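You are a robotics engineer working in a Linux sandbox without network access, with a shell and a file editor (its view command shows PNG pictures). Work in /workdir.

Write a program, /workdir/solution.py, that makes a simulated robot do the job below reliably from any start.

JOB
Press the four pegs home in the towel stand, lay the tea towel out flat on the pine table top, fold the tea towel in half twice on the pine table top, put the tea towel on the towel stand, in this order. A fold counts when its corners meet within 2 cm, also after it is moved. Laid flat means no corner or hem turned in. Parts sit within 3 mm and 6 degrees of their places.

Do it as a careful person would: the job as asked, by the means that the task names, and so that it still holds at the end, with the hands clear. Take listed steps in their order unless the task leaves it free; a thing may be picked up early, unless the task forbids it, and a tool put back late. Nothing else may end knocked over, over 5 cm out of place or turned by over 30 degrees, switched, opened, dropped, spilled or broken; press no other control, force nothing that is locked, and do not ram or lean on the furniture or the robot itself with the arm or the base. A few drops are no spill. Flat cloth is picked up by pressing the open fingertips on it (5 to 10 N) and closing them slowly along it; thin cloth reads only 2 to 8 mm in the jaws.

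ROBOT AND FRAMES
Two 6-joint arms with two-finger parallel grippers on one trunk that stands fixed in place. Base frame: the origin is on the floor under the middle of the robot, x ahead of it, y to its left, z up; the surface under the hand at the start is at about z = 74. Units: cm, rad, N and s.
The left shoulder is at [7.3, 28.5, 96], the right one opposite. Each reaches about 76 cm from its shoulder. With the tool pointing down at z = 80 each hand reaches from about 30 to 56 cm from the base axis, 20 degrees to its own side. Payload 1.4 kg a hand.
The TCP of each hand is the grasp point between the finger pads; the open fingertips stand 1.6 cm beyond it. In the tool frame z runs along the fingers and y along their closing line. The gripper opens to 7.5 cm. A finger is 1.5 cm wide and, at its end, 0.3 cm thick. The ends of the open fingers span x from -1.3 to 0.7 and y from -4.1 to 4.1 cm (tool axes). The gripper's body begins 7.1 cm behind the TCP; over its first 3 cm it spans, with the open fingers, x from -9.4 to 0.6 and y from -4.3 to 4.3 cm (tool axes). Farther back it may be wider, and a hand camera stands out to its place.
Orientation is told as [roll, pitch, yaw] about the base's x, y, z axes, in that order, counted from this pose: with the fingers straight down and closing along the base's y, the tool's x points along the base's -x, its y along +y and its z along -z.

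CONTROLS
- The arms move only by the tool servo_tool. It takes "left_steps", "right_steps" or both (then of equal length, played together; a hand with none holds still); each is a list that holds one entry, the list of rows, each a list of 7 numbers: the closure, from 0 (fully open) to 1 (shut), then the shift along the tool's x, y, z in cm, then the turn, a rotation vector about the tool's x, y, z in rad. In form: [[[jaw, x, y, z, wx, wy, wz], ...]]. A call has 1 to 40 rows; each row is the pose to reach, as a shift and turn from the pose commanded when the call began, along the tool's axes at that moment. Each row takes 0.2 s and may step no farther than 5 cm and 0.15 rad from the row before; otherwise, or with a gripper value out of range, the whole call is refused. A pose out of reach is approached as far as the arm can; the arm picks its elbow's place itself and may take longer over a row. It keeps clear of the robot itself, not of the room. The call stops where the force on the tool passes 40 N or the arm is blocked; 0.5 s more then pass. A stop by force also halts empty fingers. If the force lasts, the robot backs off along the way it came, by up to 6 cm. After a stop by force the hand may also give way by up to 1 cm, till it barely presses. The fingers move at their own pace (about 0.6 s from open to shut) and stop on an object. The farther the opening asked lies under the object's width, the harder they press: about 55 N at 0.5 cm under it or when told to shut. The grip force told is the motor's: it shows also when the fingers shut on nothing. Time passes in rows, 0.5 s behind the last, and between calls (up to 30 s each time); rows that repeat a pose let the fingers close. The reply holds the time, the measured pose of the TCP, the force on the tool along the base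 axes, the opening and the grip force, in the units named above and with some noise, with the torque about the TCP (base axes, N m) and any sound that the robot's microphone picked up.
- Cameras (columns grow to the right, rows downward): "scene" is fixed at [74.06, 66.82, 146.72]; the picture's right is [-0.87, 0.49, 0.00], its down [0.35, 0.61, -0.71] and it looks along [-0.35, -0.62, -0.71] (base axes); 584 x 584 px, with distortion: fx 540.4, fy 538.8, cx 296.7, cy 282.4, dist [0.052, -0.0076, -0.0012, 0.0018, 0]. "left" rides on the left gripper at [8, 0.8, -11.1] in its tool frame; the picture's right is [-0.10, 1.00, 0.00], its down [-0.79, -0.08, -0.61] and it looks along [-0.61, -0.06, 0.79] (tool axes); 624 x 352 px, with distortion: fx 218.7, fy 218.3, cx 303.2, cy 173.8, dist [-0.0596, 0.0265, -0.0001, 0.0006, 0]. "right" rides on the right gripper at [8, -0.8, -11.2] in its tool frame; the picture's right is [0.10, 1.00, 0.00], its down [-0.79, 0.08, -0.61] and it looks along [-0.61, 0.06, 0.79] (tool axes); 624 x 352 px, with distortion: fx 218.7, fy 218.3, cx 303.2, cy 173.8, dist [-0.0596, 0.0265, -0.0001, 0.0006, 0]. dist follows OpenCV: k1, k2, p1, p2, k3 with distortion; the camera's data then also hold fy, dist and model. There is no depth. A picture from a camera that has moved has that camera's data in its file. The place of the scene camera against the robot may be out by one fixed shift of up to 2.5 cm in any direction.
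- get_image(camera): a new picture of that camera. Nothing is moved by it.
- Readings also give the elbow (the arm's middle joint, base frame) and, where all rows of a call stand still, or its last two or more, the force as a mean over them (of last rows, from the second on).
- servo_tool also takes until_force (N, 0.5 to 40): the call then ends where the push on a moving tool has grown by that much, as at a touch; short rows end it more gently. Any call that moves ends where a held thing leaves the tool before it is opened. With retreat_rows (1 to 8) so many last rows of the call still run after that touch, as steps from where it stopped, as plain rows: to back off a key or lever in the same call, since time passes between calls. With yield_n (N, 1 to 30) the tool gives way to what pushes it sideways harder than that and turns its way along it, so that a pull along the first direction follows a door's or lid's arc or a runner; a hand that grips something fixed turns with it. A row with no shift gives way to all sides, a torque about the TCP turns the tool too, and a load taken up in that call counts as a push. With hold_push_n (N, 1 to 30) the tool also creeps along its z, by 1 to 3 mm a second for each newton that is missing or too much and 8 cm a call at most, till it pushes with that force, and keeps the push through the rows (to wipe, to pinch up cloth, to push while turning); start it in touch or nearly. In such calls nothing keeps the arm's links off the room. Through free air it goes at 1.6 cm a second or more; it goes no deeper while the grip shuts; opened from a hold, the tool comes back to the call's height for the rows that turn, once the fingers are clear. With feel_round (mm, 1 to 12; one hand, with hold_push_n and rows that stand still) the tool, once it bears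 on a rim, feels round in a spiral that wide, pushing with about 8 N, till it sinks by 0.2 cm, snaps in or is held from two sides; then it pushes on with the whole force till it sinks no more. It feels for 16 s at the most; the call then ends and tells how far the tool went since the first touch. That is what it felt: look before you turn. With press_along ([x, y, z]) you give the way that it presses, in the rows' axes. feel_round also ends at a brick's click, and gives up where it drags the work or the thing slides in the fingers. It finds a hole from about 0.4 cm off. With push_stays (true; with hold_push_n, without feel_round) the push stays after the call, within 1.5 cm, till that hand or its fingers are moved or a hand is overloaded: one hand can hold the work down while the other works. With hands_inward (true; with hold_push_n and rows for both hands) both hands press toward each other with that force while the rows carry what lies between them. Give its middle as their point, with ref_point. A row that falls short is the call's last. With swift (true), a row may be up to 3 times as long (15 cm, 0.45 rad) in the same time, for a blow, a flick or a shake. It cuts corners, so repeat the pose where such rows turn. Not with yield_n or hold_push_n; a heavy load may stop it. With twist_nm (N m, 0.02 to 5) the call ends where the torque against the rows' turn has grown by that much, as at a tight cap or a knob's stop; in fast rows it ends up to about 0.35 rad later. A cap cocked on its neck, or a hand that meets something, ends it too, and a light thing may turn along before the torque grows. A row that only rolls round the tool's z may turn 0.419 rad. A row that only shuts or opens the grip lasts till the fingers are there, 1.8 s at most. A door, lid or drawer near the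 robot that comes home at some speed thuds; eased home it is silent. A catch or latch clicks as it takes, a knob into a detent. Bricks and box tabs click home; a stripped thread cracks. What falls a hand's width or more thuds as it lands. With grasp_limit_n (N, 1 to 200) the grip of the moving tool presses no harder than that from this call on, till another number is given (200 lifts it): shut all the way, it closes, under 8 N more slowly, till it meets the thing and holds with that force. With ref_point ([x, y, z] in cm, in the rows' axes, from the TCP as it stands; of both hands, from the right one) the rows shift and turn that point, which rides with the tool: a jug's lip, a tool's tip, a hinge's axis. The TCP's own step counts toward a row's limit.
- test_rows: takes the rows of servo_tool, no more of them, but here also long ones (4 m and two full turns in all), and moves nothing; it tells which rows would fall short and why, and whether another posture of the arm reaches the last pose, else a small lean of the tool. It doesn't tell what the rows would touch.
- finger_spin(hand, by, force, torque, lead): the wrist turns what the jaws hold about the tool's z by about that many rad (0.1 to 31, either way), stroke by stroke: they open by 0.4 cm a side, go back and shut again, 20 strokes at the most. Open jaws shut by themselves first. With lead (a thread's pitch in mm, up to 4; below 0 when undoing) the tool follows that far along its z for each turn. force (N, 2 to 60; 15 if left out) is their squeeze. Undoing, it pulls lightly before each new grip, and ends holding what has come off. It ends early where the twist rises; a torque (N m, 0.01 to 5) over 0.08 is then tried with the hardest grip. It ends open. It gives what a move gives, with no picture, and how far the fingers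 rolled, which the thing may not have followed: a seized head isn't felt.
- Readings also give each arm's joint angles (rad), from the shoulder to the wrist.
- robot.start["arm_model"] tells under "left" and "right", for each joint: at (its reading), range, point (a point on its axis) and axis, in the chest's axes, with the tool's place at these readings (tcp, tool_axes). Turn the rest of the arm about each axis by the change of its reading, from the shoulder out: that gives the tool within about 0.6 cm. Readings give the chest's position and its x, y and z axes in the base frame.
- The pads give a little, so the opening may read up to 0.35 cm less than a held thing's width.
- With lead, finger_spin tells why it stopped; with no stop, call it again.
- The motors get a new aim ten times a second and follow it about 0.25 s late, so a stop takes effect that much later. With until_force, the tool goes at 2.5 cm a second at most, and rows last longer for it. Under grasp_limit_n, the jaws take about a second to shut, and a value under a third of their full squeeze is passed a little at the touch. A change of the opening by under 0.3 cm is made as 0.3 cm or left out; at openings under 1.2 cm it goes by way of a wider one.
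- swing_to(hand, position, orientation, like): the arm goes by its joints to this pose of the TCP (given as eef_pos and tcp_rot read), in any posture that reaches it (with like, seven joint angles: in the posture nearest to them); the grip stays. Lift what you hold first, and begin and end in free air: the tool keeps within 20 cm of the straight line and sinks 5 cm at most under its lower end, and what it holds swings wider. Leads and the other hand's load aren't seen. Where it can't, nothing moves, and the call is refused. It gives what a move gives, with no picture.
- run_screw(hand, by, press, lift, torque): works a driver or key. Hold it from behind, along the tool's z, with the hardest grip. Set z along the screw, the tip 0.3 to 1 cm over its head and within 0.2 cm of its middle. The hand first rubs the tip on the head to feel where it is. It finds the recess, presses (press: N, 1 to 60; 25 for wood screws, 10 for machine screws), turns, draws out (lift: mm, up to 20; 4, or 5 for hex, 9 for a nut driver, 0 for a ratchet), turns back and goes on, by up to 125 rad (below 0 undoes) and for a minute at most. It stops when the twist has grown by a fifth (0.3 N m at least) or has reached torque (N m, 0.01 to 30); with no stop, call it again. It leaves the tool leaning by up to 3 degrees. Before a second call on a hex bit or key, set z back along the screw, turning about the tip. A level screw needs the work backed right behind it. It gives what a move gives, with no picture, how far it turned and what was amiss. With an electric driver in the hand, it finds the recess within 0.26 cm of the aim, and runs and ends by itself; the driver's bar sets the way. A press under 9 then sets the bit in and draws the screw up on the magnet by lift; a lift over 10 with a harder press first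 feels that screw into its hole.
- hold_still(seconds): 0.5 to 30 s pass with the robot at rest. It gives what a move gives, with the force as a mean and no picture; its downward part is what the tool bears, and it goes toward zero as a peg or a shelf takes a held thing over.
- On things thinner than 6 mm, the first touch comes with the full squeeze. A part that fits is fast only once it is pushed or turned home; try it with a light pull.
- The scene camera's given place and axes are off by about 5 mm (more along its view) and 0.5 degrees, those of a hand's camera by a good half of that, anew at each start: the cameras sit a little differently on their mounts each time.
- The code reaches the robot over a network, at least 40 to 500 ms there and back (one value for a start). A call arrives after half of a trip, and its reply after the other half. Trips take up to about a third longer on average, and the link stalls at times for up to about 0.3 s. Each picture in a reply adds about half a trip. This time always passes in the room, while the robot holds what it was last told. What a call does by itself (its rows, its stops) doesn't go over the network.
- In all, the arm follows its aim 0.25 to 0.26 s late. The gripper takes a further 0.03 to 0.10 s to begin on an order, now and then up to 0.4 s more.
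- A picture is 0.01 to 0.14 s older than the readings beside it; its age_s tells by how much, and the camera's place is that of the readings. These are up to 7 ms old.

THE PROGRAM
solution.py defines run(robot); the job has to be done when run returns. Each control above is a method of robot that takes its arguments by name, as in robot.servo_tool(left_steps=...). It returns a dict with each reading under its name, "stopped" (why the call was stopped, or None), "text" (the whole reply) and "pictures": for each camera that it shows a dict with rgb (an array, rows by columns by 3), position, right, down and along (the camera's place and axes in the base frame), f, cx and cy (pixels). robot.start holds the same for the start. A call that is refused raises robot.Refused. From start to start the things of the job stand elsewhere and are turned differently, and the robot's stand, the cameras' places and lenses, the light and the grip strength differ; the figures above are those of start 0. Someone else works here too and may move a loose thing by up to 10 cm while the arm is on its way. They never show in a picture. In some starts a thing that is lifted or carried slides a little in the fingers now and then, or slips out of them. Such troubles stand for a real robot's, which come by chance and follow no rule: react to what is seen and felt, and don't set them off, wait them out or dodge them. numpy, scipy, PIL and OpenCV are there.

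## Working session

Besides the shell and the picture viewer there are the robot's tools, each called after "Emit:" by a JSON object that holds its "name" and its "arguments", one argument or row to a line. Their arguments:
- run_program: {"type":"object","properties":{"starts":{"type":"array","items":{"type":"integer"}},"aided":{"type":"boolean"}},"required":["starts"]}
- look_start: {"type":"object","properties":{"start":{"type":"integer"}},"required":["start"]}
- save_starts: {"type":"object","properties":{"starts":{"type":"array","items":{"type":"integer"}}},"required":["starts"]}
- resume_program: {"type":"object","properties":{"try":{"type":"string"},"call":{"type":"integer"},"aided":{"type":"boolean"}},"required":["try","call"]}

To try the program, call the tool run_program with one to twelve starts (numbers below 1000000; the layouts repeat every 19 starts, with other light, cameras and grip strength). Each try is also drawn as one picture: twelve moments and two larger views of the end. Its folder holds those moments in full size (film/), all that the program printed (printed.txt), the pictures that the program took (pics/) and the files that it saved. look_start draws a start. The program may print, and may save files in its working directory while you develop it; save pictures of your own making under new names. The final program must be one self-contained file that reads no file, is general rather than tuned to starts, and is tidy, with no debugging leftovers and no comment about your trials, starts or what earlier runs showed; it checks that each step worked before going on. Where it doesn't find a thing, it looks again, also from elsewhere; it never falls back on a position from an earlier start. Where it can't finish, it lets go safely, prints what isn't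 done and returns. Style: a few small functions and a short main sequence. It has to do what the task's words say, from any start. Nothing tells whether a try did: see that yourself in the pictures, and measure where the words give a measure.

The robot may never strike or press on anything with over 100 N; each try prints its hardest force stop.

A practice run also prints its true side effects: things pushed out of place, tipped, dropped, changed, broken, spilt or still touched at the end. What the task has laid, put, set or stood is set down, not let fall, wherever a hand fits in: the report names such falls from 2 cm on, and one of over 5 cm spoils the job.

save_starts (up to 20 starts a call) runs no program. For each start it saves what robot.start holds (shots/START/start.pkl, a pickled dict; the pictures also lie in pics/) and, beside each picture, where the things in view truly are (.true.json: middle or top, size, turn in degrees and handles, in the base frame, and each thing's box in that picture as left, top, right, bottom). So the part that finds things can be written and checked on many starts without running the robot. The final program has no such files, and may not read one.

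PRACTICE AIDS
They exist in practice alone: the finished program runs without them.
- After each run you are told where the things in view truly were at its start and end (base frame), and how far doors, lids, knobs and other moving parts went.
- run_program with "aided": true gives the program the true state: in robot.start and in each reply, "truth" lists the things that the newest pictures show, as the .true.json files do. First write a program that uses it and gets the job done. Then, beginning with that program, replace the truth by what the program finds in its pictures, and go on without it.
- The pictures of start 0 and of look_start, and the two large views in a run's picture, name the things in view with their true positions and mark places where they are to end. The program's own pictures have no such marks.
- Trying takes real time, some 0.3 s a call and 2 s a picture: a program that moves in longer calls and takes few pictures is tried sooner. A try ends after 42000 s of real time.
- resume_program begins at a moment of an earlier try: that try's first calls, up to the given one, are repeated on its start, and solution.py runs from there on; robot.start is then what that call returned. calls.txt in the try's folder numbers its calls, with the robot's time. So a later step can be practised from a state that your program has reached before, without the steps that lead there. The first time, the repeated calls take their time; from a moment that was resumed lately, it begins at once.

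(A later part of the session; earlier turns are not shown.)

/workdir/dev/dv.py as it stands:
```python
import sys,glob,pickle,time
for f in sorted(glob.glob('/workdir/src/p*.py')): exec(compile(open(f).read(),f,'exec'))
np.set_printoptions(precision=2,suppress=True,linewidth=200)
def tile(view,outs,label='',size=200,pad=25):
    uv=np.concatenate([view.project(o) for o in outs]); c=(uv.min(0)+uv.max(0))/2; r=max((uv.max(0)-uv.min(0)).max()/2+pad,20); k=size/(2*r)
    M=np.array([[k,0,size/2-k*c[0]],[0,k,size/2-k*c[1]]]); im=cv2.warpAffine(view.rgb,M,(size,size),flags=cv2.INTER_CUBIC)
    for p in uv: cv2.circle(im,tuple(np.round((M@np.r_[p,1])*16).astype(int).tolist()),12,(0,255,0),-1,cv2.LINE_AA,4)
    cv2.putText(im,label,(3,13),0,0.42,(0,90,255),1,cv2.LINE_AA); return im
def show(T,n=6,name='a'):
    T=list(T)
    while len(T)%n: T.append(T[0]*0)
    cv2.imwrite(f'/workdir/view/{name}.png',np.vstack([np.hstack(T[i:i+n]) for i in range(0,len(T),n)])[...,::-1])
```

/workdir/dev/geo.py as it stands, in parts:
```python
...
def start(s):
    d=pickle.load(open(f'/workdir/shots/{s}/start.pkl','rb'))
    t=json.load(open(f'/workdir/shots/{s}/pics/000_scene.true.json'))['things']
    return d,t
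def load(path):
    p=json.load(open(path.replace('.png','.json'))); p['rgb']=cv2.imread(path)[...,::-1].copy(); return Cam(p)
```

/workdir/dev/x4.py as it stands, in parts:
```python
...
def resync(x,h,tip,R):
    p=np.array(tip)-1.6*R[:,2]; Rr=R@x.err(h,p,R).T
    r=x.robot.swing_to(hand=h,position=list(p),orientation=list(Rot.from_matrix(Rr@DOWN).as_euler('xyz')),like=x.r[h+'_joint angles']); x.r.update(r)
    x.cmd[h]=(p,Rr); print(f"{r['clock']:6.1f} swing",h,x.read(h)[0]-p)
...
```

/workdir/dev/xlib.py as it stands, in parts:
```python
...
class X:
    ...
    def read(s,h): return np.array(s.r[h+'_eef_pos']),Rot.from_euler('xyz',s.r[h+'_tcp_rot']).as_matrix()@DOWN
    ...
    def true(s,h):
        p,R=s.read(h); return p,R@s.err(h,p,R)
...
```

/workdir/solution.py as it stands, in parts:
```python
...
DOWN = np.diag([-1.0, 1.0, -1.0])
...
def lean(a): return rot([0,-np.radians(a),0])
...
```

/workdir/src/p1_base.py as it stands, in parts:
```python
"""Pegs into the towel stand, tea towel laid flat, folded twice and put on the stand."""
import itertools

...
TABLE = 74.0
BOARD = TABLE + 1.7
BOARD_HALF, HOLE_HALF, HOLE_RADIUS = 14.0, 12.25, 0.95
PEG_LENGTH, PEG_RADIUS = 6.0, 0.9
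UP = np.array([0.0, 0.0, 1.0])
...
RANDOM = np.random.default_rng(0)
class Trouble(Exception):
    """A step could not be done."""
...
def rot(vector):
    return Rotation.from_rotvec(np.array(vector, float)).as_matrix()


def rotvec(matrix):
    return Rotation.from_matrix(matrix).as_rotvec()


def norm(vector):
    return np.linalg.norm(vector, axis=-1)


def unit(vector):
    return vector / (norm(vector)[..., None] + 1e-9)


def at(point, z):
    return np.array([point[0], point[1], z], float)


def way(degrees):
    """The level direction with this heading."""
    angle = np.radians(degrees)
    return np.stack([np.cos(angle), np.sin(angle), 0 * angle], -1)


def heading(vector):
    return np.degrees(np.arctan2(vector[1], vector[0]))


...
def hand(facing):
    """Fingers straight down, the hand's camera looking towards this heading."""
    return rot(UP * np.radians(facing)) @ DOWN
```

View /workdir/view/a.png

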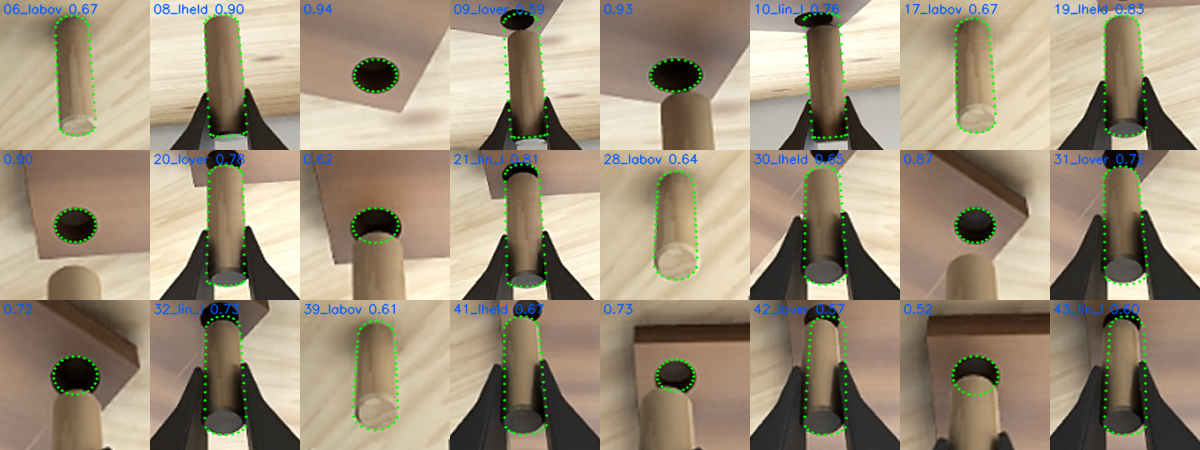

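```bash
cd /workdir; cat > src/p2_view.py <<'E'


# ---------------------------------------------------------------- pictures

class View:
    """A picture with the place of its camera. Errors of the mount turn it about pivot, in the axes of frame."""

    def __init__(self, picture):
        self.rgb = picture["rgb"].astype(np.float32)
        self.eye = np.array(picture["position"], float)
        self.axes = np.array([picture[k] for k in ("right", "down", "along")], float)
        self.focal, self.middle = np.array([picture["f"], picture["fy"]]), np.array([picture["cx"], picture["cy"]])
        self.dist = picture["dist"]
        self.hidden = np.zeros(self.rgb.shape[:2], np.uint8)
        self.pivot, self.frame = self.eye, np.eye(3)

    def corrected(self, twist, shift=0.0):
        view, turn = copy.copy(self), rot(self.frame @ twist)
        view.eye, view.axes = self.pivot + shift + turn @ (self.eye - self.pivot), self.axes @ turn.T
        return view

    def project(self, points):
        local = (np.asarray(points) - self.eye) @ self.axes.T
        depth = np.maximum(local[..., 2], 1e-3)
        x, y = np.clip(local[..., 0] / depth, -3, 3), np.clip(local[..., 1] / depth, -3, 3)
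        k1, k2, p1, p2, k3 = self.dist
        r2 = np.minimum(x * x + y * y, 3.5)
        gain = 1 + r2 * (k1 + r2 * (k2 + r2 * k3))
        u = x * gain + 2 * p1 * x * y + p2 * (r2 + 2 * x * x)
        v = y * gain + 2 * p2 * x * y + p1 * (r2 + 2 * y * y)
        return np.stack([u, v], -1) * self.focal + self.middle

    def slide(self, points, z):
        """The points moved along their lines of sight to the height z."""
        rays = np.asarray(points) - self.eye
        return self.eye + rays * (z - self.eye[2]) / rays[..., 2:]

    def hide(self, points, margin=7):
        """Marks the convex hull of the points as not to be looked at."""
        hull = cv2.convexHull(np.round(self.project(points)).astype(np.int32))
        cv2.fillConvexPoly(self.hidden, hull, 1)
        cv2.polylines(self.hidden, [hull], True, 1, margin)

    def tones(self, blur):
        """The blurred colours over the brightness around them; not a number where hidden."""
        around = cv2.blur(cv2.blur(self.rgb.mean(2), (31, 31)), (31, 31)) + 20
        tones = cv2.GaussianBlur(self.rgb, (0, 0), blur) / around[..., None]
        tones[self.hidden > 0] = np.nan
        return tones


def sample(image, pixels):
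    pixels = pixels.astype(np.float32)
    return cv2.remap(image, pixels[..., 0], pixels[..., 1], cv2.INTER_LINEAR, borderValue=(np.nan,) * 4)


def edge_merit(view, outlines, merit, blur):
    """How well each point of each convex outline lies on an edge; merit judges the tones inside and outside."""
    pixels, tones = view.project(outlines), view.tones(blur)
    outward = unit(np.gradient(pixels, axis=1)[..., ::-1] * [1, -1])
    sense = np.sign(((pixels - pixels.mean(1, keepdims=True)) * outward).sum((1, 2)))
    outward *= 1.4 * blur * sense[:, None, None]
    return np.nan_to_num(merit(sample(tones, pixels - outward), sample(tones, pixels + outward)))


def fit(view, outline, merit, guess, spread, blur=2.0, count=3000):
    """Searches guess +- spread for the values whose outline lies best on edges. Gives them and their merit."""
    guess, spread = np.array(guess, float), np.array(spread, float)
    tries = guess + spread * RANDOM.uniform(-1, 1, (count, len(guess)))
    for width in np.geomspace(blur, 0.8, 9):
        merits = edge_merit(view, outline(tries), merit, width).mean(1)
        best = tries[np.argsort(-merits)[:24]]
        pick = RANDOM.integers(0, len(best), (3, 600))
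        tries = best[pick[0] // 2] + 0.6 * (best[pick[1]] - best[pick[2]])
        tries += 0.008 * width * spread * RANDOM.normal(size=tries.shape)
        tries = np.clip(np.r_[best, tries], guess - spread, guess + spread)
    note(view, outline(best[:1])[0], merits.max(), best[0])
    return best[0], merits.max()


def darker_inside(inside, outside):
    return np.tanh((outside - inside).mean(-1) / 0.4)


def darker_outside(inside, outside):
    return darker_inside(outside, inside)


def browner_inside(inside, outside):
    return np.tanh((outside - inside) @ [-0.1, 0.6, 0.5] / 0.2)


def any_edge(inside, outside):
    return np.tanh(norm(outside - inside) / 0.4)


def note(*a):
    pass
E
cat > src/p3_find.py <<'E'


# ---------------------------------------------------------------- finding the stand and the pegs

def square(stand, half, z):
    """The corners of a square about the middle of a stand, which is given as x, y and heading."""
    return at(stand, z) + half * np.sqrt(2) * way(stand[2] + 45 + 90 * np.arange(4.0))


def find_stand(view):
    def outline(stands):
        out = way(stands[:, 2:] + np.repeat(90 * np.arange(4.0), 14))
        run = np.tile(np.linspace(-1, 1, 14), 4)[:, None] * (BOARD_HALF - 0.7)
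        points = stands[:, None] * [1, 1, 0] + BOARD_HALF * out + run * np.cross(UP, out)
        points[..., 2] = np.where(((view.eye - points) * out).sum(-1) > 0, TABLE, BOARD)
        return points

    stand, merit = fit(view, outline, browner_inside, [56, 32, 0], [16, 24, 47], blur=6, count=9000)
    stand, merit = fit(view, outline, browner_inside, stand, [1.5, 1.5, 5])
    return stand if merit > 0.4 else None


def arc(view, middle, radius, half_angle):
    """A level arc about the origin that bulges from middle towards the camera."""
    return radius * way(heading(view.eye - middle) + np.linspace(-half_angle, half_angle, 25))


def find_hole(view, guess, spread, half_angle=173):
    """The middle of a hole near guess and at its height, or None."""
    rim = guess + arc(view, guess, HOLE_RADIUS, half_angle)
    shift, merit = fit(view, lambda v: rim + v[:, None], darker_inside, [0, 0, 0], [spread, spread, 0])
    return guess + shift if merit > 0.45 else None


def peg_outline(eye, middles, axes):
    """Outlines of pegs with these middles and directions."""
    axes = np.broadcast_to(unit(axes), middles.shape)
    side = PEG_RADIUS * unit(np.cross(axes, eye - middles))
    near, half = np.cross(side, axes), PEG_LENGTH / 2 - 0.05
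    level = ((eye - middles) * axes).sum(1)[:, None]
    angles = np.linspace(0.25, np.pi - 0.25, 9)[:, None, None]
    run = np.linspace(0.4 - half, half - 0.4, 11)[:, None, None]
    parts = []
    for end in (1, -1):
        bulge = end * np.sign(level + end * half) * near
        parts += [end * (side * np.cos(angles) - half * axes) + bulge * np.sin(angles), end * (run * axes - side)]
    return middles[:, None] + np.concatenate(parts).swapaxes(0, 1)
E
sed -i 's/^import itertools/import copy\nimport itertools/' src/p1_base.py
sed -i 's/im=cv2.warpAffine(view.rgb,/im=cv2.warpAffine(view.rgb.astype(np.uint8),/' dev/dv.py
cat >> dev/dv.py <<'E'
import json
def shot(s):
    d=pickle.load(open(f'/workdir/shots/{s}/start.pkl','rb')); t=json.load(open(f'/workdir/shots/{s}/pics/000_scene.true.json'))['things']; return d,t
LAST={}
def note(v,o,m,x): LAST.update(v=v,o=o,m=m,x=x)
E
cat > dev/t9.py <<'E'
exec(open('/workdir/dev/dv.py').read())
T=[]
for s in range(19):
    d,t=shot(s); v=View(d['pictures']['scene']); t0=time.time(); st=find_stand(v); m=LAST['m']; o=LAST['o']; tr=t[0]
    hs=[];ms=[]
    if st is not None:
      for h in square(st,HOLE_HALF,BOARD): hs.append(find_hole(v,h,2)); ms.append(LAST['m']); o=np.r_[o,LAST['o'][::3]]
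    print(s,st,'m %.2f'%m,'true',tr['centre'][:2],(tr['yaw']+45)%90-45,np.array(ms),'%.2fs'%(time.time()-t0),d['chest position'],np.array(d['chest axes'])[0]); T.append(tile(v,[o],str(s),150,10))
show(T,7)
E
python3 dev/t9.py
```

```text
0 [46.59 26.23 -3.45] m 0.52 true [47.8, 27.0] -3.0 [0.84 0.86 0.79 0.77] 0.92s [-0.0, -0.01, 96.0] [ 1. -0.  0.]
1 [ 48.71  37.48 -20.72] m 0.74 true [51.6, 34.0] -21.0 [0.8  0.78 0.8  0.88] 0.87s [-0.01, 0.01, 95.98] [ 1. -0.  0.]
2 [49.29 41.55  7.96] m 0.82 true [49.7, 41.4] 8.0 [0.79 0.79 0.82 0.83] 0.89s [-0.01, -0.01, 95.99] [ 1. -0.  0.]
3 [51.65 33.3  25.2 ] m 0.58 true [51.1, 34.1] 25.0 [0.82 0.77 0.71 0.72] 0.86s [0.0, -0.01, 95.98] [1. 0. 0.]
4 [ 51.02  23.05 -25.6 ] m 0.76 true [52.1, 24.2] -26.0 [0.76 0.74 0.77 0.73] 0.82s [0.0, -0.02, 95.97] [ 1. -0.  0.]
5 [49.47 36.62 20.67] m 0.84 true [49.5, 34.2] 21.0 [0.68 0.68 0.65 0.74] 0.92s [0.01, 0.0, 96.0] [ 1. -0.  0.]
6 [49.51 33.45 -7.28] m 0.82 true [50.0, 33.9] -7.0 [0.78 0.72 0.73 0.73] 0.90s [0.0, 0.0, 96.0] [ 1. -0.  0.]
7 [47.98 39.89 15.56] m 0.57 true [48.9, 41.0] 16.0 [0.7  0.69 0.67 0.65] 0.91s [0.01, -0.01, 96.01] [ 1. -0.  0.]
8 [50.67 30.11 17.46] m 0.72 true [50.2, 30.3] 18.0 [0.74 0.71 0.71 0.74] 0.94s [-0.01, 0.0, 95.99] [ 1. -0.  0.]
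9 [51.12 35.82 -4.87] m 0.77 true [50.0, 35.6] -5.0 [0.69 0.66 0.65 0.63] 0.95s [0.0, 0.02, 96.01] [ 1. -0.  0.]
10 [52.27 29.24 15.4 ] m 0.85 true [51.4, 29.5] 15.0 [0.79 0.75 0.81 0.83] 0.89s [0.0, -0.0, 96.0] [ 1. -0.  0.]
11 [ 50.2   38.27 -10.61] m 0.88 true [51.5, 37.4] -10.0 [0.79 0.84 0.86 0.9 ] 0.89s [-0.0, -0.0, 95.98] [ 1. -0.  0.]
12 [51.82 36.7  18.59] m 0.62 true [51.6, 34.6] 19.0 [0.79 0.79 0.83 0.83] 0.88s [-0.01, -0.01, 95.99] [ 1. -0.  0.]
13 [ 50.73  27.22 -21.88] m 0.77 true [51.1, 26.8] -21.0 [0.78 0.75 0.83 0.78] 0.80s [-0.0, 0.0, 96.0] [ 1. -0.  0.]
14 [ 50.9   27.49 -16.35] m 0.77 true [52.2, 27.8] -16.0 [0.8  0.76 0.76 0.73] 0.78s [0.0, 0.01, 96.0] [ 1. -0.  0.]
15 [ 50.64  41.23 -13.87] m 0.45 true [51.7, 41.1] -14.0 [0.7  0.66 0.72 0.71] 0.74s [0.01, -0.01, 96.0] [ 1. -0.  0.]
16 [49.33 37.75  8.11] m 0.55 true [49.5, 39.2] 9.0 [0.73 0.74 0.74 0.73] 0.73s [0.01, -0.01, 96.01] [ 1. -0.  0.]
17 [49.18 33.59 16.01] m 0.47 true [49.2, 34.2] 16.0 [0.76 0.74 0.73 0.74] 0.74s [-0.0, 0.01, 96.0] [ 1. -0.  0.]
18 [50.89 38.33 22.48] m 0.82 true [51.1, 36.0] 22.0 [0.73 0.84 0.86 0.81] 0.72s [-0.01, -0.01, 96.01] [ 1. -0.  0.]
```

View /workdir/view/a.png

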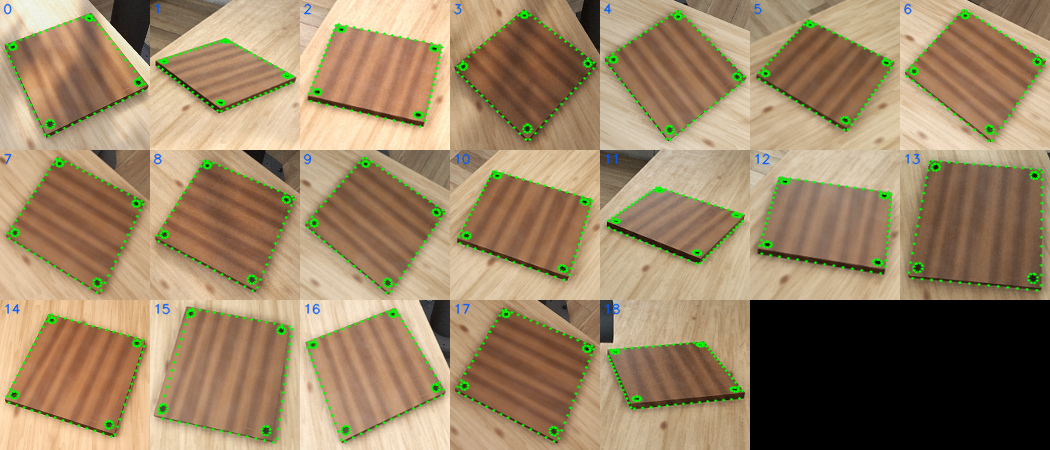

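```bash
cd /workdir; python3 - <<'E'
s=open('src/p3_find.py').read()
a=s.index('def find_stand'); b=s.index('def arc(')
s=s[:a]+'''def find_stand(view):
    """The stand's x, y and heading, or None."""
    def outline(v):
        out = way(v[:, 3:] + np.repeat(90 * np.arange(4.0), 14))
        run = np.tile(np.linspace(-1, 1, 14), 4)[:, None] * (BOARD_HALF - 0.7)
        points = v[:, None, :3] + BOARD_HALF * out + run * np.cross(UP, out)
        points[..., 2] -= (BOARD - TABLE) * (((view.eye - points) * out).sum(-1) > 0)
        return points

    found, _ = fit(view, outline, browner_inside, [54, 32, BOARD, 0], [17, 24, 0, 47], blur=6, count=9000)
    found, merit = fit(view, outline, browner_inside, found, [2.5, 2.5, 3, 5], blur=3)
    return np.r_[view.slide(found[:3], BOARD)[:2], found[3]] if merit > 0.4 else None


'''+s[b:]
s+='''

def peg_edge(inside, outside):
    """An edge with bare wood inside it."""
    red, green, blue = np.moveaxis(inside / (inside.sum(-1, keepdims=True) + 0.1), -1, 0)
    return any_edge(inside, outside) * np.clip((red - blue) / 0.06, 0, 1) * np.clip((0.2 - red + green) / 0.05, 0, 1)


def find_standing_peg(view, foot, spread, count=3000):
    """The foot of an upright peg within spread of foot and at its height, or None."""
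    def outline(v):
        return peg_outline(view.eye, v, UP)

    rise = PEG_LENGTH / 2 * UP
    middle, _ = fit(view, outline, peg_edge, foot + rise, at(spread * np.ones(2), 0), count=count)
    middle, merit = fit(view, outline, peg_edge, middle, [0.6, 0.6, 0.6], blur=1.2, count=1000)
    return at(middle, foot[2]) if merit > 0.33 else None


def find_held_peg(view, tcp, turn, foot, axis):
    """The foot and direction of the peg between the fingers, looked for near the given ones."""
    def place(v):
        axes = unit(axis + v[:, 3:] * np.cross(turn[:, 1], axis))
        return foot + PEG_LENGTH / 2 * axis + v[:, :3] @ turn.T, axes

    found, merit = fit(view, lambda v: peg_outline(view.eye, *place(v)), any_edge, np.zeros(4), [0.6, 0.6, 0.6, 0.05])
    middle, axis = (part[0] for part in place(found[None]))
    return middle - PEG_LENGTH / 2 * axis, axis
'''
open('src/p3_find.py','w').write(s)
E
cat > src/p5_arm.py <<'E'


# ---------------------------------------------------------------- the arms

FINGER = 1.6
STIFFNESS = 1900.0, 7800.0, 7800.0


class Arm:
    """One arm. A pose is a pair of the TCP's place and the tool's axes, corrected for the wrist's measured twist."""

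    def __init__(self, robot, side):
        self.robot, self.side, self.state = robot, side, robot.start
        self.root = at(robot.start["arm_model"][side]["point"][0], robot.start["chest position"][2])
        self.twist, self.jaw = np.zeros(3), float(self.width() < 7)
        self.command = self.reading()

    def width(self):
        return self.state[self.side + "_gripper_width"]

    def reading(self):
        turn = Rotation.from_euler("xyz", self.state[self.side + "_tcp_rot"]).as_matrix() @ DOWN
        return np.array(self.state[self.side + "_eef_pos"], float), turn

    def posture(self, point, turn):
        """For a pose: the places of wrist and shoulder, and the roll of the last joint."""
        wrist = point - 16.55 * turn[:, 2] - 4.4 * turn[:, 0]
        out = unit(at(wrist - self.root, 0))
        across = np.cross(UP, out)
        down = unit(turn[:, 2] - across * (turn[:, 2] @ across))
        back = np.cross(across, down)
        return wrist - 7.4 * down, self.root + 2 * out, np.arctan2(-back @ turn[:, 1], back @ turn[:, 0])

    def reaches(self, point, turn, margin=1.5):
        wrist, shoulder, roll = self.posture(point, turn)
        return norm(wrist - shoulder) < 51.45 - margin and abs(roll) < 2.0

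    def error(self, point, turn):
        return rot(rot(-self.posture(point, turn)[2] * UP) @ self.twist)

    def pose(self):
        point, turn = self.reading()
        return point, turn @ self.error(point, turn)

    def goal(self):
        point, turn = self.command
        return point, turn @ self.error(point, turn)

    def outward(self, point, tilt):
        """The pose at point whose fingers lean away from the shoulder by tilt."""
        facing = heading(np.asarray(point) - self.root)
        return np.array(point, float), lean(facing, tilt) @ hand(facing)

    def least_tilt(self, point, least=5):
        return next((t for t in range(least, 60, 2) if self.reaches(*self.outward(point, t))), 60)

    def pressing(self, point, turn, force):
        """The pose to command so that the soft joints press straight down with force at this pose."""
        wrist, shoulder, _ = self.posture(point, turn)
        moved = point
        for pivot, stiffness in zip((wrist, self.state[self.side + "_elbow"], shoulder), STIFFNESS):
            give = rot(np.cross(point - pivot, -force * UP) / stiffness)
            moved, turn = pivot + give @ (moved - pivot), give @ turn
        return moved, turn

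    def rows(self, poses, jaw):
        origin, axes = self.command
        poses = [(point, turn @ self.error(point, turn).T) for point, turn in poses]
        self.command = poses[-1]
        self.jaw = self.jaw if jaw is None else jaw
        return [[[self.jaw, *(axes.T @ (point - origin)), *rotvec(axes.T @ turn)] for point, turn in poses]]

    def move(self, *poses, **options):
        move({self: poses}, **options)

    def grip(self, jaw):
        play({self: [self.goal()] * 2}, jaw)

    def shift(self, vector, **options):
        point, turn = self.goal()
        self.move((point + vector, turn), **options)

    def anchor(self):
        """In free air: makes the commanded pose known again."""
        point, turn = self.command = self.reading()
        angles = Rotation.from_matrix(turn @ DOWN).as_euler("xyz")
        self.state = self.robot.swing_to(hand=self.side, position=list(point), orientation=list(angles),
                                         like=self.state[self.side + "_joint angles"])

    def look(self):
        view = View(self.robot.get_image(camera=self.side)["pictures"][self.side])
        point, turn = self.reading()
        parts = [itertools.product((-9, -0.2), (-5.3, 5.3), (-7, -10))]
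        for side in (-1, 1):
            inner = side * self.width() / 2
            parts.append([*itertools.product((-1.3, 0.8), (inner, inner + side * 0.4), [1.8]),
                          *itertools.product((-4, 0.8), (inner, inner + side * 2.6), [-6]),
                          *itertools.product((-9, 0.5), (inner - side * 2, inner + side * 2.6), [-7.5])])
        for part in parts:
            view.hide(point + np.array(list(part)) @ turn.T)
        view.pivot, view.frame = point, turn @ rot(-self.posture(point, turn)[2] * UP)
        return view.corrected(self.twist)


def play(paths, jaw=None, **options):
    """Runs one row for each pose of each arm's path."""
    for first in range(0, max(map(len, paths.values())), 40):
        steps = {arm.side + "_steps": arm.rows(path[first:first + 40], jaw) for arm, path in paths.items()}
        reply = next(iter(paths)).robot.servo_tool(**steps, **options)
        for arm in paths:
            arm.state = reply
        if reply["stopped"]:
            for arm in paths:
                arm.command = arm.reading()
            raise Trouble(reply["stopped"])


def between(first, last, share):
    return first[0] + share * (last[0] - first[0]), first[1] @ rot(share * rotvec(first[1].T @ last[1]))


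def move(stations, jaw=None, step=4.0, rest=1):
    """Takes the arms together through their lists of poses, in straight lines."""
    paths = {arm: [arm.goal()] for arm in stations}
    for poses in zip(*stations.values()):
        legs = [(path[-1], pose) for path, pose in zip(paths.values(), poses)]
        count = 1 + int(max(max(norm(b[0] - a[0]) / step, norm(rotvec(a[1].T @ b[1])) / 0.13) for a, b in legs))
        for path, leg in zip(paths.values(), legs):
            path += [between(*leg, (i + 1) / count) for i in range(count)]
    play({arm: path[1:] + path[-1:] * rest for arm, path in paths.items()}, jaw)
E
cat > src/p6_cell.py <<'E'


# ---------------------------------------------------------------- the workplace

class Cell:
    """Both arms, the scene camera and what is known of the stand."""

    def __init__(self, robot):
        self.robot, self.left, self.right = robot, Arm(robot, "left"), Arm(robot, "right")
        self.scene_error, self.stand = (np.zeros(3), np.zeros(3)), None

    def scene(self):
        return View(self.robot.get_image(camera="scene")["pictures"]["scene"]).corrected(*self.scene_error)

    def park(self, *arms, jaw=None):
        move({arm: [arm.outward(at([29, 0.85 * arm.root[1]], 99), 10)] for arm in arms}, jaw)

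    def stand_views(self):
        yield self.scene()
        for place, tilt in (([30, 26, 104], 20), ([36, 42, 106], 25), ([38, 14, 102], 20)):
            self.left.move(self.left.outward(place, tilt))
            yield self.left.look()

    def locate_stand(self):
        for view in self.stand_views():
            self.stand = find_stand(view)
            if self.stand is not None:
                return self.stand
        raise Trouble("the stand is not to be seen")


def sight_holes(view):
    stand = find_stand(view)
    holes = [] if stand is None else [find_hole(view, hole, 2.0) for hole in square(stand, HOLE_HALF, BOARD)]
    return np.array([hole for hole in holes if hole is not None]).reshape(-1, 3)


def solve_mounts(stand, sightings):
    """Fits the stand, a twist for each of the three cameras and a shift for each picture to the holes seen."""
    def misses(values):
        holes = square(values[:3], HOLE_HALF, BOARD)
        twists, shifts = values[3:12].reshape(3, 3), values[12:].reshape(-1, 3)
        errors = [twists / [[0.008], [0.07], [0.07]]]
        for (camera, view, seen), shift in zip(sightings, shifts):
            nearest = holes[norm(seen[:, None] - square(stand, HOLE_HALF, BOARD)).argmin(1)]
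            errors += [(view.corrected(twists[camera], shift).project(nearest) - view.project(seen)) / 0.5,
                       shift / (0.35 if camera else 1.5)]
        return np.concatenate([np.ravel(error) for error in errors])

    result = least_squares(misses, np.r_[stand, np.zeros(9 + 3 * len(sightings))], loss="soft_l1", x_scale="jac")
    return result.x[:3], result.x[3:12].reshape(3, 3), result.x[12:15], result.cost


def calibrate(cell):
    """Measures how the cameras truly sit, from the stand's holes."""
    left, right = cell.left, cell.right
    for attempt in range(3):
        cell.park(left, right, jaw=1.0)
        stand, sightings = cell.locate_stand(), []
        for camera, arm, place, tilt in ((2, right, [34, stand[1] - 30, 98], 25), (1, left, [30, stand[1] - 9, 101], 15),
                                         (1, left, [36, stand[1] + 10, 96], 20)):
            facing = heading(at(stand, 0) - place) + 12 * (attempt - 1)
            arm.move((np.array(place), lean(facing, tilt) @ hand(facing)))
            view = arm.look()
            sightings.append((camera, view, sight_holes(view)))
            if arm is right:
                cell.park(right)
        cell.park(left)
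        view = cell.scene()
        sightings.insert(0, (0, view, sight_holes(view)))
        stand, twists, shift, cost = solve_mounts(stand, sightings)
        counts = [len(seen) for _, _, seen in sightings]
        log("calibration", stand, np.degrees(twists), shift, cost, counts)
        if cost < 40 and counts[1] >= 3 and max(counts[2:]) >= 3:
            cell.stand, cell.scene_error, left.twist, right.twist = stand, (twists[0], shift), twists[1], twists[2]
            return
    raise Trouble("the cameras could not be matched to the stand")


def log(*a):
    pass
E
cat > src/p7_pegs.py <<'E'


# ---------------------------------------------------------------- the pegs

GRIP_HEIGHT = 4.7
TRAY_FLOOR = TABLE + 0.4


def holds_peg(arm):
    return 1.4 < arm.width() < 2.1


def take_standing_peg(arm, foot, tilt):
    """Grips an upright peg near its top. Gives where its foot was, or None."""
    for clearance, spread in ((7.0, 2.2), (3.0, 1.0)):
        arm.move(arm.outward(foot + (GRIP_HEIGHT + clearance) * UP, tilt), jaw=0.5)
        foot = find_standing_peg(arm.look(), foot, spread)
        if foot is None:
            return None
    arm.move(arm.outward(foot + (GRIP_HEIGHT - 0.3) * UP, tilt), step=2)
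    arm.grip(1.0)
    return foot if holds_peg(arm) else None


def stand_peg(arm, spot, height):
    """Sets the peg, whose foot is height under the TCP, down at spot."""
    arm.move(arm.outward(spot + (height + 2.0) * UP, 5))
    arm.move(arm.outward(spot + (height - 0.7) * UP, 5), step=1)
    arm.grip(0.5)
    arm.shift(7 * UP, step=2)


def fetch_peg(cell, spot):
    """The right hand brings a peg from the tray to spot. Gives its foot."""
    right = cell.right
    right.move(right.outward([37, -29, 93], 0), jaw=0.5)
    foot = find_standing_peg(right.look(), at([38, -28], TRAY_FLOOR), np.array([8, 15]), count=9000)
    foot = take_standing_peg(right, foot, 5)
    height = right.pose()[0][2] - foot[2]
    right.shift(7.5 * UP, step=3)
    right.move(right.outward(spot + (height + 7.5) * UP, 5))
    log("carried", right.width())
    stand_peg(right, spot, height)
    foot = find_standing_peg(right.look(), spot, 2.0)
    cell.park(right)
    return foot


def lower_peg(arm, target, turn, depth):
    """Comes down on target always in the same way, so that the joints' friction leaves the same error."""
    aside = 0.5 * turn[:, 1]
    play({arm: [(target + offset, turn) for offset in (1.4 * UP + aside, 1.6 * UP + aside, 1.5 * UP, 0.9 * UP,
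                                                       0.3 * UP, -0.3 * UP, -depth * UP, -depth * UP)]})
    return arm.pose()[0]


def insert_peg(cell, foot, hole):
    arm = cell.left
    tilt = arm.least_tilt(hole + (GRIP_HEIGHT + 2.5) * UP, 10)
    foot = take_standing_peg(arm, foot, tilt)
    tcp, turn = arm.pose()
    drop, axis = turn.T @ (foot - tcp), turn.T @ UP
    arm.shift(4 * UP, step=2)
    tcp, turn = arm.pose()
    view = arm.look()
    view.hidden[:] = 0
    foot, _ = find_held_peg(view, tcp, turn, tcp + turn @ drop, turn @ axis)
    log("held", drop, turn.T @ (foot - tcp), tilt)
    drop = turn.T @ (foot - tcp)
    turn = arm.outward(hole, tilt)[1]
    high = hole + 6.0 * UP - turn @ drop
    arm.move(arm.outward(at(tcp, high[2]), tilt), arm.outward(high - 2 * unit(at(hole - arm.root, 0)), max(tilt, arm.least_tilt(high))))
    hole = find_hole(arm.look(), hole, 2.5)
    turn = arm.outward(hole, tilt)[1]
    beside = max((2.4 * way(cell.stand[2] + 90 * k) for k in range(4)),
                 key=lambda d: (d @ (at(cell.stand, BOARD) - hole) > 0) * (3 + abs(d @ turn[:, 1])))
    aim = hole + beside - turn @ drop
    arm.move((aim + 2 * UP, turn))
    touch = lower_peg(arm, aim, turn, 1.2)
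    bias, view = at(touch - aim, 0), arm.look()
    level = touch[2] + (arm.pose()[1] @ drop)[2]
    hole = find_hole(view, view.slide(hole, level), 1.2)
    log("touch", touch, "level", level, "bias", bias, "hole", hole)
    arm.shift(2.0 * UP)
    for attempt in range(5):
        target = hole - arm.pose()[1] @ drop
        arm.move((target - bias + 1.5 * UP, turn), rest=0)
        reached = lower_peg(arm, target - bias, turn, 1.2)
        miss = reached + arm.pose()[1] @ drop - hole
        log("peck", miss); arm.look()
        if miss[2] < -0.3:
            break
        bias += at(miss, 0)
    else:
        raise Trouble("no entry")
    for force in (8, 16, 24, 32):
        arm.move(arm.pressing(reached, turn, force), step=2.5, rest=2)
        log("press", force, arm.pose()[0] - touch, np.degrees(rotvec(arm.pose()[1] @ turn.T)), arm.state["left_mean force"], arm.state.get("heard"))
    arm.look()
    arm.move((arm.pose()[0], turn), step=3)
    log("eased", arm.pose()[0] - touch)
    arm.grip(0.5)
    arm.move(arm.outward(high - 2 * unit(at(hole - arm.root, 0)), max(tilt, arm.least_tilt(high))), step=2)
    arm.look()
    cell.park(arm)


def press_pegs(cell):
    for k in np.argsort(-norm(square(cell.stand, HOLE_HALF, BOARD) - cell.left.root)):
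        foot = fetch_peg(cell, at([40, -4], TABLE))
        insert_peg(cell, foot, square(cell.stand, HOLE_HALF, BOARD)[k])
E
cat > src/p9_main.py <<'E'


def run(robot):
    cell = Cell(robot)
    calibrate(cell)
    press_pegs(cell)
E
cat > dev/debug.py <<'E'


# ---- dev wrapper
import pickle, time, traceback
np.set_printoptions(precision=2, suppress=True, linewidth=200)
DBG = dict(n=0, clock=0, truth=None, fits=[], views=[], calls=0)
def truth(name):
    return [t for t in DBG['truth'] or [] if t['name'] == name and 'centre' in t]
def log(*a):
    print(f"{DBG['clock']:6.1f} c{DBG['calls']} p{DBG['n']}", *[round(float(x), 2) if isinstance(x, (float, np.floating)) else (x.round(2).tolist() if isinstance(x, np.ndarray) else x) for x in a])
def note(view, outline, merit, x):
    DBG['fits'].append((DBG['n'], view.project(outline), float(merit), np.array(x)))
class Spy:
    def __init__(s, robot): s.r = robot; s.start = robot.start; s.Refused = robot.Refused; DBG['truth'] = robot.start.get('truth')
    def __getattr__(s, name):
        def f(**kw):
            r = getattr(s.r, name)(**kw); DBG['clock'] = r.get('clock', DBG['clock']); DBG['calls'] += 1
            if name == 'get_image': DBG['truth'] = r.get('truth')
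            if r.get('heard') or r.get('stopped'): log('  !!', name, r.get('heard'), r.get('stopped'))
            return r
        return f
def _spy_view(f):
    def g(self, *a, **k):
        v = f(self, *a, **k); DBG['n'] += 1
        d = dict(v.__dict__); d['rgb'] = v.rgb.astype(np.uint8); d['truth'] = DBG['truth']; d['clock'] = DBG['clock']
        if isinstance(self, Arm): d['pose'] = self.pose(); d['width'] = self.width()
        pickle.dump(d, open(f"v{DBG['n']:03d}_{getattr(self, 'side', 'scene')}.pkl", 'wb'))
        return v
    return g
Arm.look = _spy_view(Arm.look); Cell.scene = _spy_view(Cell.scene)
_run = run
def run(robot):
    t = time.time()
    try:
        (experiment if 'experiment' in globals() else _run)(Spy(robot))
    except Exception:
        print(traceback.format_exc()[-700:])
    pickle.dump(DBG['fits'], open('fits.pk', 'wb')); print('real s', int(time.time() - t))
E
cat > build.sh <<'E'
#!/bin/bash
cd /workdir; cat src/p*.py dev/debug.py "$@" > solution.py; python3 -m py_compile solution.py; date
E
chmod +x build.sh
cat >> dev/dv.py <<'E'
def rundir(r): return sorted(glob.glob('/workdir/runs/'+r+'*'))[-1] if '_' not in r else '/workdir/runs/'+r
def saved(r,n):
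    f=glob.glob(f'{rundir(r)}/v{n:03d}_*.pkl')[0]; v=View.__new__(View); v.__dict__.update(pickle.load(open(f,'rb'))); v.rgb=v.rgb.astype(np.float32); v.name=f.split('/')[-1][1:-4]; return v
def tile2(v,uvs,label,size,box=None,pad=20):
    uv=np.concatenate(uvs) if uvs else np.zeros((0,2))
    if box is None: c=(uv.min(0)+uv.max(0))/2; r=max((uv.max(0)-uv.min(0)).max()/2+pad,20)
    else: c=np.array(box[:2]); r=box[2]
    k=size/(2*r); M=np.array([[k,0,size/2-k*c[0]],[0,k,size/2-k*c[1]]]); im=cv2.warpAffine(v.rgb.astype(np.uint8),M,(size,size),flags=cv2.INTER_CUBIC)
    for p in uv: cv2.circle(im,tuple(np.round((M@np.r_[p,1])*16).astype(int).tolist()),10,(0,255,0),-1,cv2.LINE_AA,4)
    cv2.putText(im,label,(3,13),0,0.42,(0,90,255),1,cv2.LINE_AA); return im
E
cat > dev/sh.py <<'E'
# sh.py RUN n,n,a-b [size] [fit|hand|full|table] [cols]
exec(open('/workdir/dev/dv.py').read())
r=sys.argv[1]; ns=[]
for p in sys.argv[2].split(','): a=list(map(int,p.split('-'))); ns+=range(a[0],a[-1]+1)
size=int(sys.argv[3]) if len(sys.argv)>3 else 200; mode=sys.argv[4] if len(sys.argv)>4 else 'fit'
try: F=pickle.load(open(rundir(r)+'/fits.pk','rb'))
except Exception: F=[]
T=[]
for n in ns:
    v=saved(r,n); f=[x for x in F if x[0]==n]; lab=v.name[:5]+' '+' '.join('%.2f'%x[2] for x in f[-2:]); uv=[x[1] for x in f[-4:]]
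    if 'scene' in v.name:
        P=v.project(np.array([[x,y,z] for x in (32,82) for y in ((-44,8) if mode!='full' else (-44,55)) for z in (74,84)],float)); P=np.clip(P,0,584); box=(*((P.min(0)+P.max(0))/2),(P.max(0)-P.min(0)).max()/2)
    else: box=(303,176,312) if mode=='full' else (303,150,150) if mode=='table' else (310,130,80)
    T.append(tile2(v,uv[-1:] if mode=='fit' else uv,lab,size,None if mode=='fit' and f else box))
show(T,int(sys.argv[5]) if len(sys.argv)>5 else min(len(T),1200//size))
E
./build.sh
```

```text
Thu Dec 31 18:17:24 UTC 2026
```

Emit:
{"name": "run_program", "arguments": {
  "starts": [4,13],
  "aided": true
}}

```text
start 4: the program ran to its end; ended at 70 s after 56 calls; force stops 0; side effects: ts peg2 is still touched; picture: runs/012_start4/film.png
truly, at the start (base frame, cm): towel stand middle [52.1, 24.2, 74.8], turned -116.0 degrees; pine peg middle [36.4, -20.9, 77.4], turned -86.0 degrees; pine peg middle [36.8, -26.1, 77.4], turned -86.0 degrees; pine peg middle [37.2, -31.3, 77.4], turned -86.0 degrees; pine peg middle [37.5, -36.5, 77.4], turned -86.0 degrees; tea towel middle [58.4, -30.1, 75.2], its own corners [[44.1, -16.2, 74.1], [46.0, -40.5, 74.1], [71.2, -42.8, 74.1], [70.9, -19.5, 74.1]], 48% lying open; pine table top top [69.5, 40.0, 74.0], turned -90.0 degrees; towel stand top [52.1, 24.2, 75.7], turned -116.0 degrees; peg tray middle [37.0, -28.7, 74.6], turned -86.0 degrees
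truly, at the end (base frame, cm): towel stand middle [52.1, 24.2, 74.8], turned -116.0 degrees; pine peg middle [36.4, -20.9, 77.4], turned -86.0 degrees; pine peg middle [36.8, -26.1, 77.4], turned -86.0 degrees; pine peg middle [68.5, 29.9, 78.6], turned -2.0 degrees; pine peg middle [37.5, -36.5, 77.4], turned -86.0 degrees; tea towel middle [58.4, -30.1, 75.2], its own corners [[44.1, -16.2, 74.1], [46.0, -40.5, 74.1], [71.2, -42.8, 74.1], [70.9, -19.5, 74.1]], 48% lying open; pine table top top [69.5, 40.0, 74.0], turned -90.0 degrees; towel stand top [52.1, 24.2, 75.7], turned -116.0 degrees; peg tray middle [37.0, -28.7, 74.6], turned -86.0 degrees
  15.3 c11 p5 calibration [52.55, 24.12, -25.88] [[0.02, -0.19, -0.18], [1.49, -1.2, -2.9], [-0.67, -1.23, -2.12]] [1.17, 0.92, -0.12] 4.07 [4, 3, 3, 3]
  27.7 c21 p8 carried 1.66
  44.5 c35 p12 held [3.12, -0.15, 3.5] [3.06, -0.28, 3.5] 40
  52.0 c40 p14 touch [68.14, 27.77, 80.18] level 75.53 bias [0.3, 0.24, 0.0] hole [68.96, 29.2, 75.53]
  56.3 c43 p14 peck [0.08, -0.03, -0.11]
  59.6 c46 p15 peck [0.0, 0.12, 0.03]
  62.9 c49 p16 peck [0.01, -0.1, -0.07]
  66.4 c52 p17 peck [-0.27, -0.05, -0.11]
  69.7 c55 p18 peck [0.2, 0.0, -0.12]
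Traceback (most recent call last):
  File "solution.py", line 599, in run
    (experiment if 'experiment' in globals() else _run)(Spy(robot))
    ~~~~~~~~~~~~~~~~~~~~~~~~~~~~~~~~~~~~~~~~~~~~~~~~~~~^^^^^^^^^^^^
  File "solution.py", line 564, in run
    press_pegs(cell)
    ~~~~~~~~~~^^^^^^
  File "solution.py", line 558, in press_pegs
    insert_peg(cell, foot, square(cell.stand, HOLE_HALF, BOARD)[k])
    ~~~~~~~~~~^^^^^^^^^^^^^^^^^^^^^^^^^^^^^^^^^^^^^^^^^^^^^^^^^^^^^
  File "solution.py", line 542, in insert_peg
    raise Trouble("no entry")
<run_path>.Trouble: no entry

real s 81

start 13: the program ran to its end; ended at 34 s after 27 calls; force stops 0; side effects: none; picture: runs/012_start13/film.png
truly, at the start (base frame, cm): towel stand middle [51.1, 26.8, 74.8], turned -111.0 degrees; pine peg middle [37.1, -19.8, 77.4], turned -92.0 degrees; pine peg middle [36.9, -25.0, 77.4], turned -92.0 degrees; pine peg middle [36.7, -30.2, 77.4], turned -92.0 degrees; pine peg middle [36.5, -35.4, 77.4], turned -92.0 degrees; tea towel middle [58.4, -30.1, 75.2], its own corners [[44.1, -16.2, 74.1], [46.0, -40.5, 74.1], [71.2, -42.8, 74.1], [70.9, -19.5, 74.1]], 48% lying open; pine table top top [69.5, 40.0, 74.0], turned -90.0 degrees; towel stand top [51.1, 26.8, 75.7], turned -111.0 degrees; peg tray middle [36.8, -27.6, 74.6], turned -92.0 degrees
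truly, at the end (base frame, cm): towel stand middle [51.1, 26.8, 74.8], turned -111.0 degrees; pine peg middle [37.1, -19.8, 77.4], turned -92.0 degrees; pine peg middle [39.6, -4.0, 77.0], turned -64.0 degrees; pine peg middle [36.7, -30.2, 77.4], turned -92.0 degrees; pine peg middle [36.5, -35.4, 77.4], turned -92.0 degrees; tea towel middle [58.4, -30.1, 75.2], its own corners [[44.1, -16.2, 74.1], [46.0, -40.5, 74.1], [71.2, -42.8, 74.1], [70.9, -19.5, 74.1]], 48% lying open; pine table top top [69.5, 40.0, 74.0], turned -90.0 degrees; towel stand top [51.1, 26.8, 75.7], turned -111.0 degrees; peg tray middle [36.8, -27.6, 74.6], turned -92.0 degrees
  14.5 c11 p5 calibration [51.28, 26.9, -20.75] [[-0.09, 0.19, 0.98], [-1.98, 1.27, 3.14], [0.46, -1.16, -1.46]] [0.32, 0.11, 0.09] 5.24 [4, 3, 4, 3]
  26.0 c21 p8 carried 1.64
Spy(robot))
    ~~~~~~~~~~~~~~~~~~~~~~~~~~~~~~~~~~~~~~~~~~~~~~~~~~~^^^^^^^^^^^^
  File "solution.py", line 564, in run
    press_pegs(cell)
    ~~~~~~~~~~^^^^^^
  File "solution.py", line 558, in press_pegs
    insert_peg(cell, foot, square(cell.stand, HOLE_HALF, BOARD)[k])
    ~~~~~~~~~~^^^^^^^^^^^^^^^^^^^^^^^^^^^^^^^^^^^^^^^^^^^^^^^^^^^^^
  File "solution.py", line 507, in insert_peg
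    foot = take_standing_peg(arm, foot, tilt)
  File "solution.py", line 463, in take_standing_peg
    arm.move(arm.outward(foot + (GRIP_HEIGHT + clearance) * UP, tilt), jaw=0.5)
                         ~~~~~^~~~~~~~~~~~~~~~~~~~~~~~~~~~~~~~
TypeError: unsupported operand type(s) for +: 'NoneType' and 'float'

real s 37
```

```bash
cd /workdir/dev; python3 sh.py 012_start13 6-9 200 fit; cp ../view/a.png ../view/b.png; python3 sh.py 012_start4 13-18 200 hand; python3 -c "
import cv2,numpy as np
a=cv2.imread('../view/a.png');b=cv2.imread('../view/b.png');b=np.pad(b,((0,0),(0,a.shape[1]-b.shape[1]),(0,0)));cv2.imwrite('../view/a.png',np.vstack([b,a]))"
```

```text
(no output)
```

View /workdir/view/a.png

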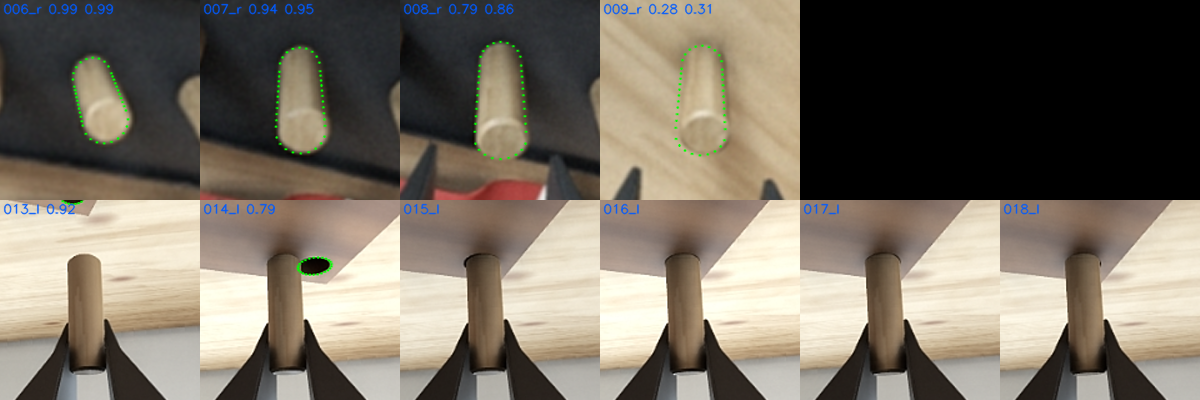

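```bash
cd /workdir; python3 - <<'E'
s=open('src/p7_pegs.py').read()
s=s.replace("if miss[2] < -0.3:","if norm(miss[:2]) < 0.12:")
s=s.replace("for force in (8, 16, 24, 32):","for force in (5, 10, 16, 24, 32):")
s=s.replace("    arm.look()\n    cell.park(arm)","    arm.look(); log([(t['centre'],t['tilt']) for t in truth('pine peg')])\n    cell.park(arm)")
open('src/p7_pegs.py','w').write(s)
s=open('src/p3_find.py').read()
s=s.replace("merit > 0.33","merit > 0.2")
open('src/p3_find.py','w').write(s)
E
./build.sh
```

```text
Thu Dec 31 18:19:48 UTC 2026
```

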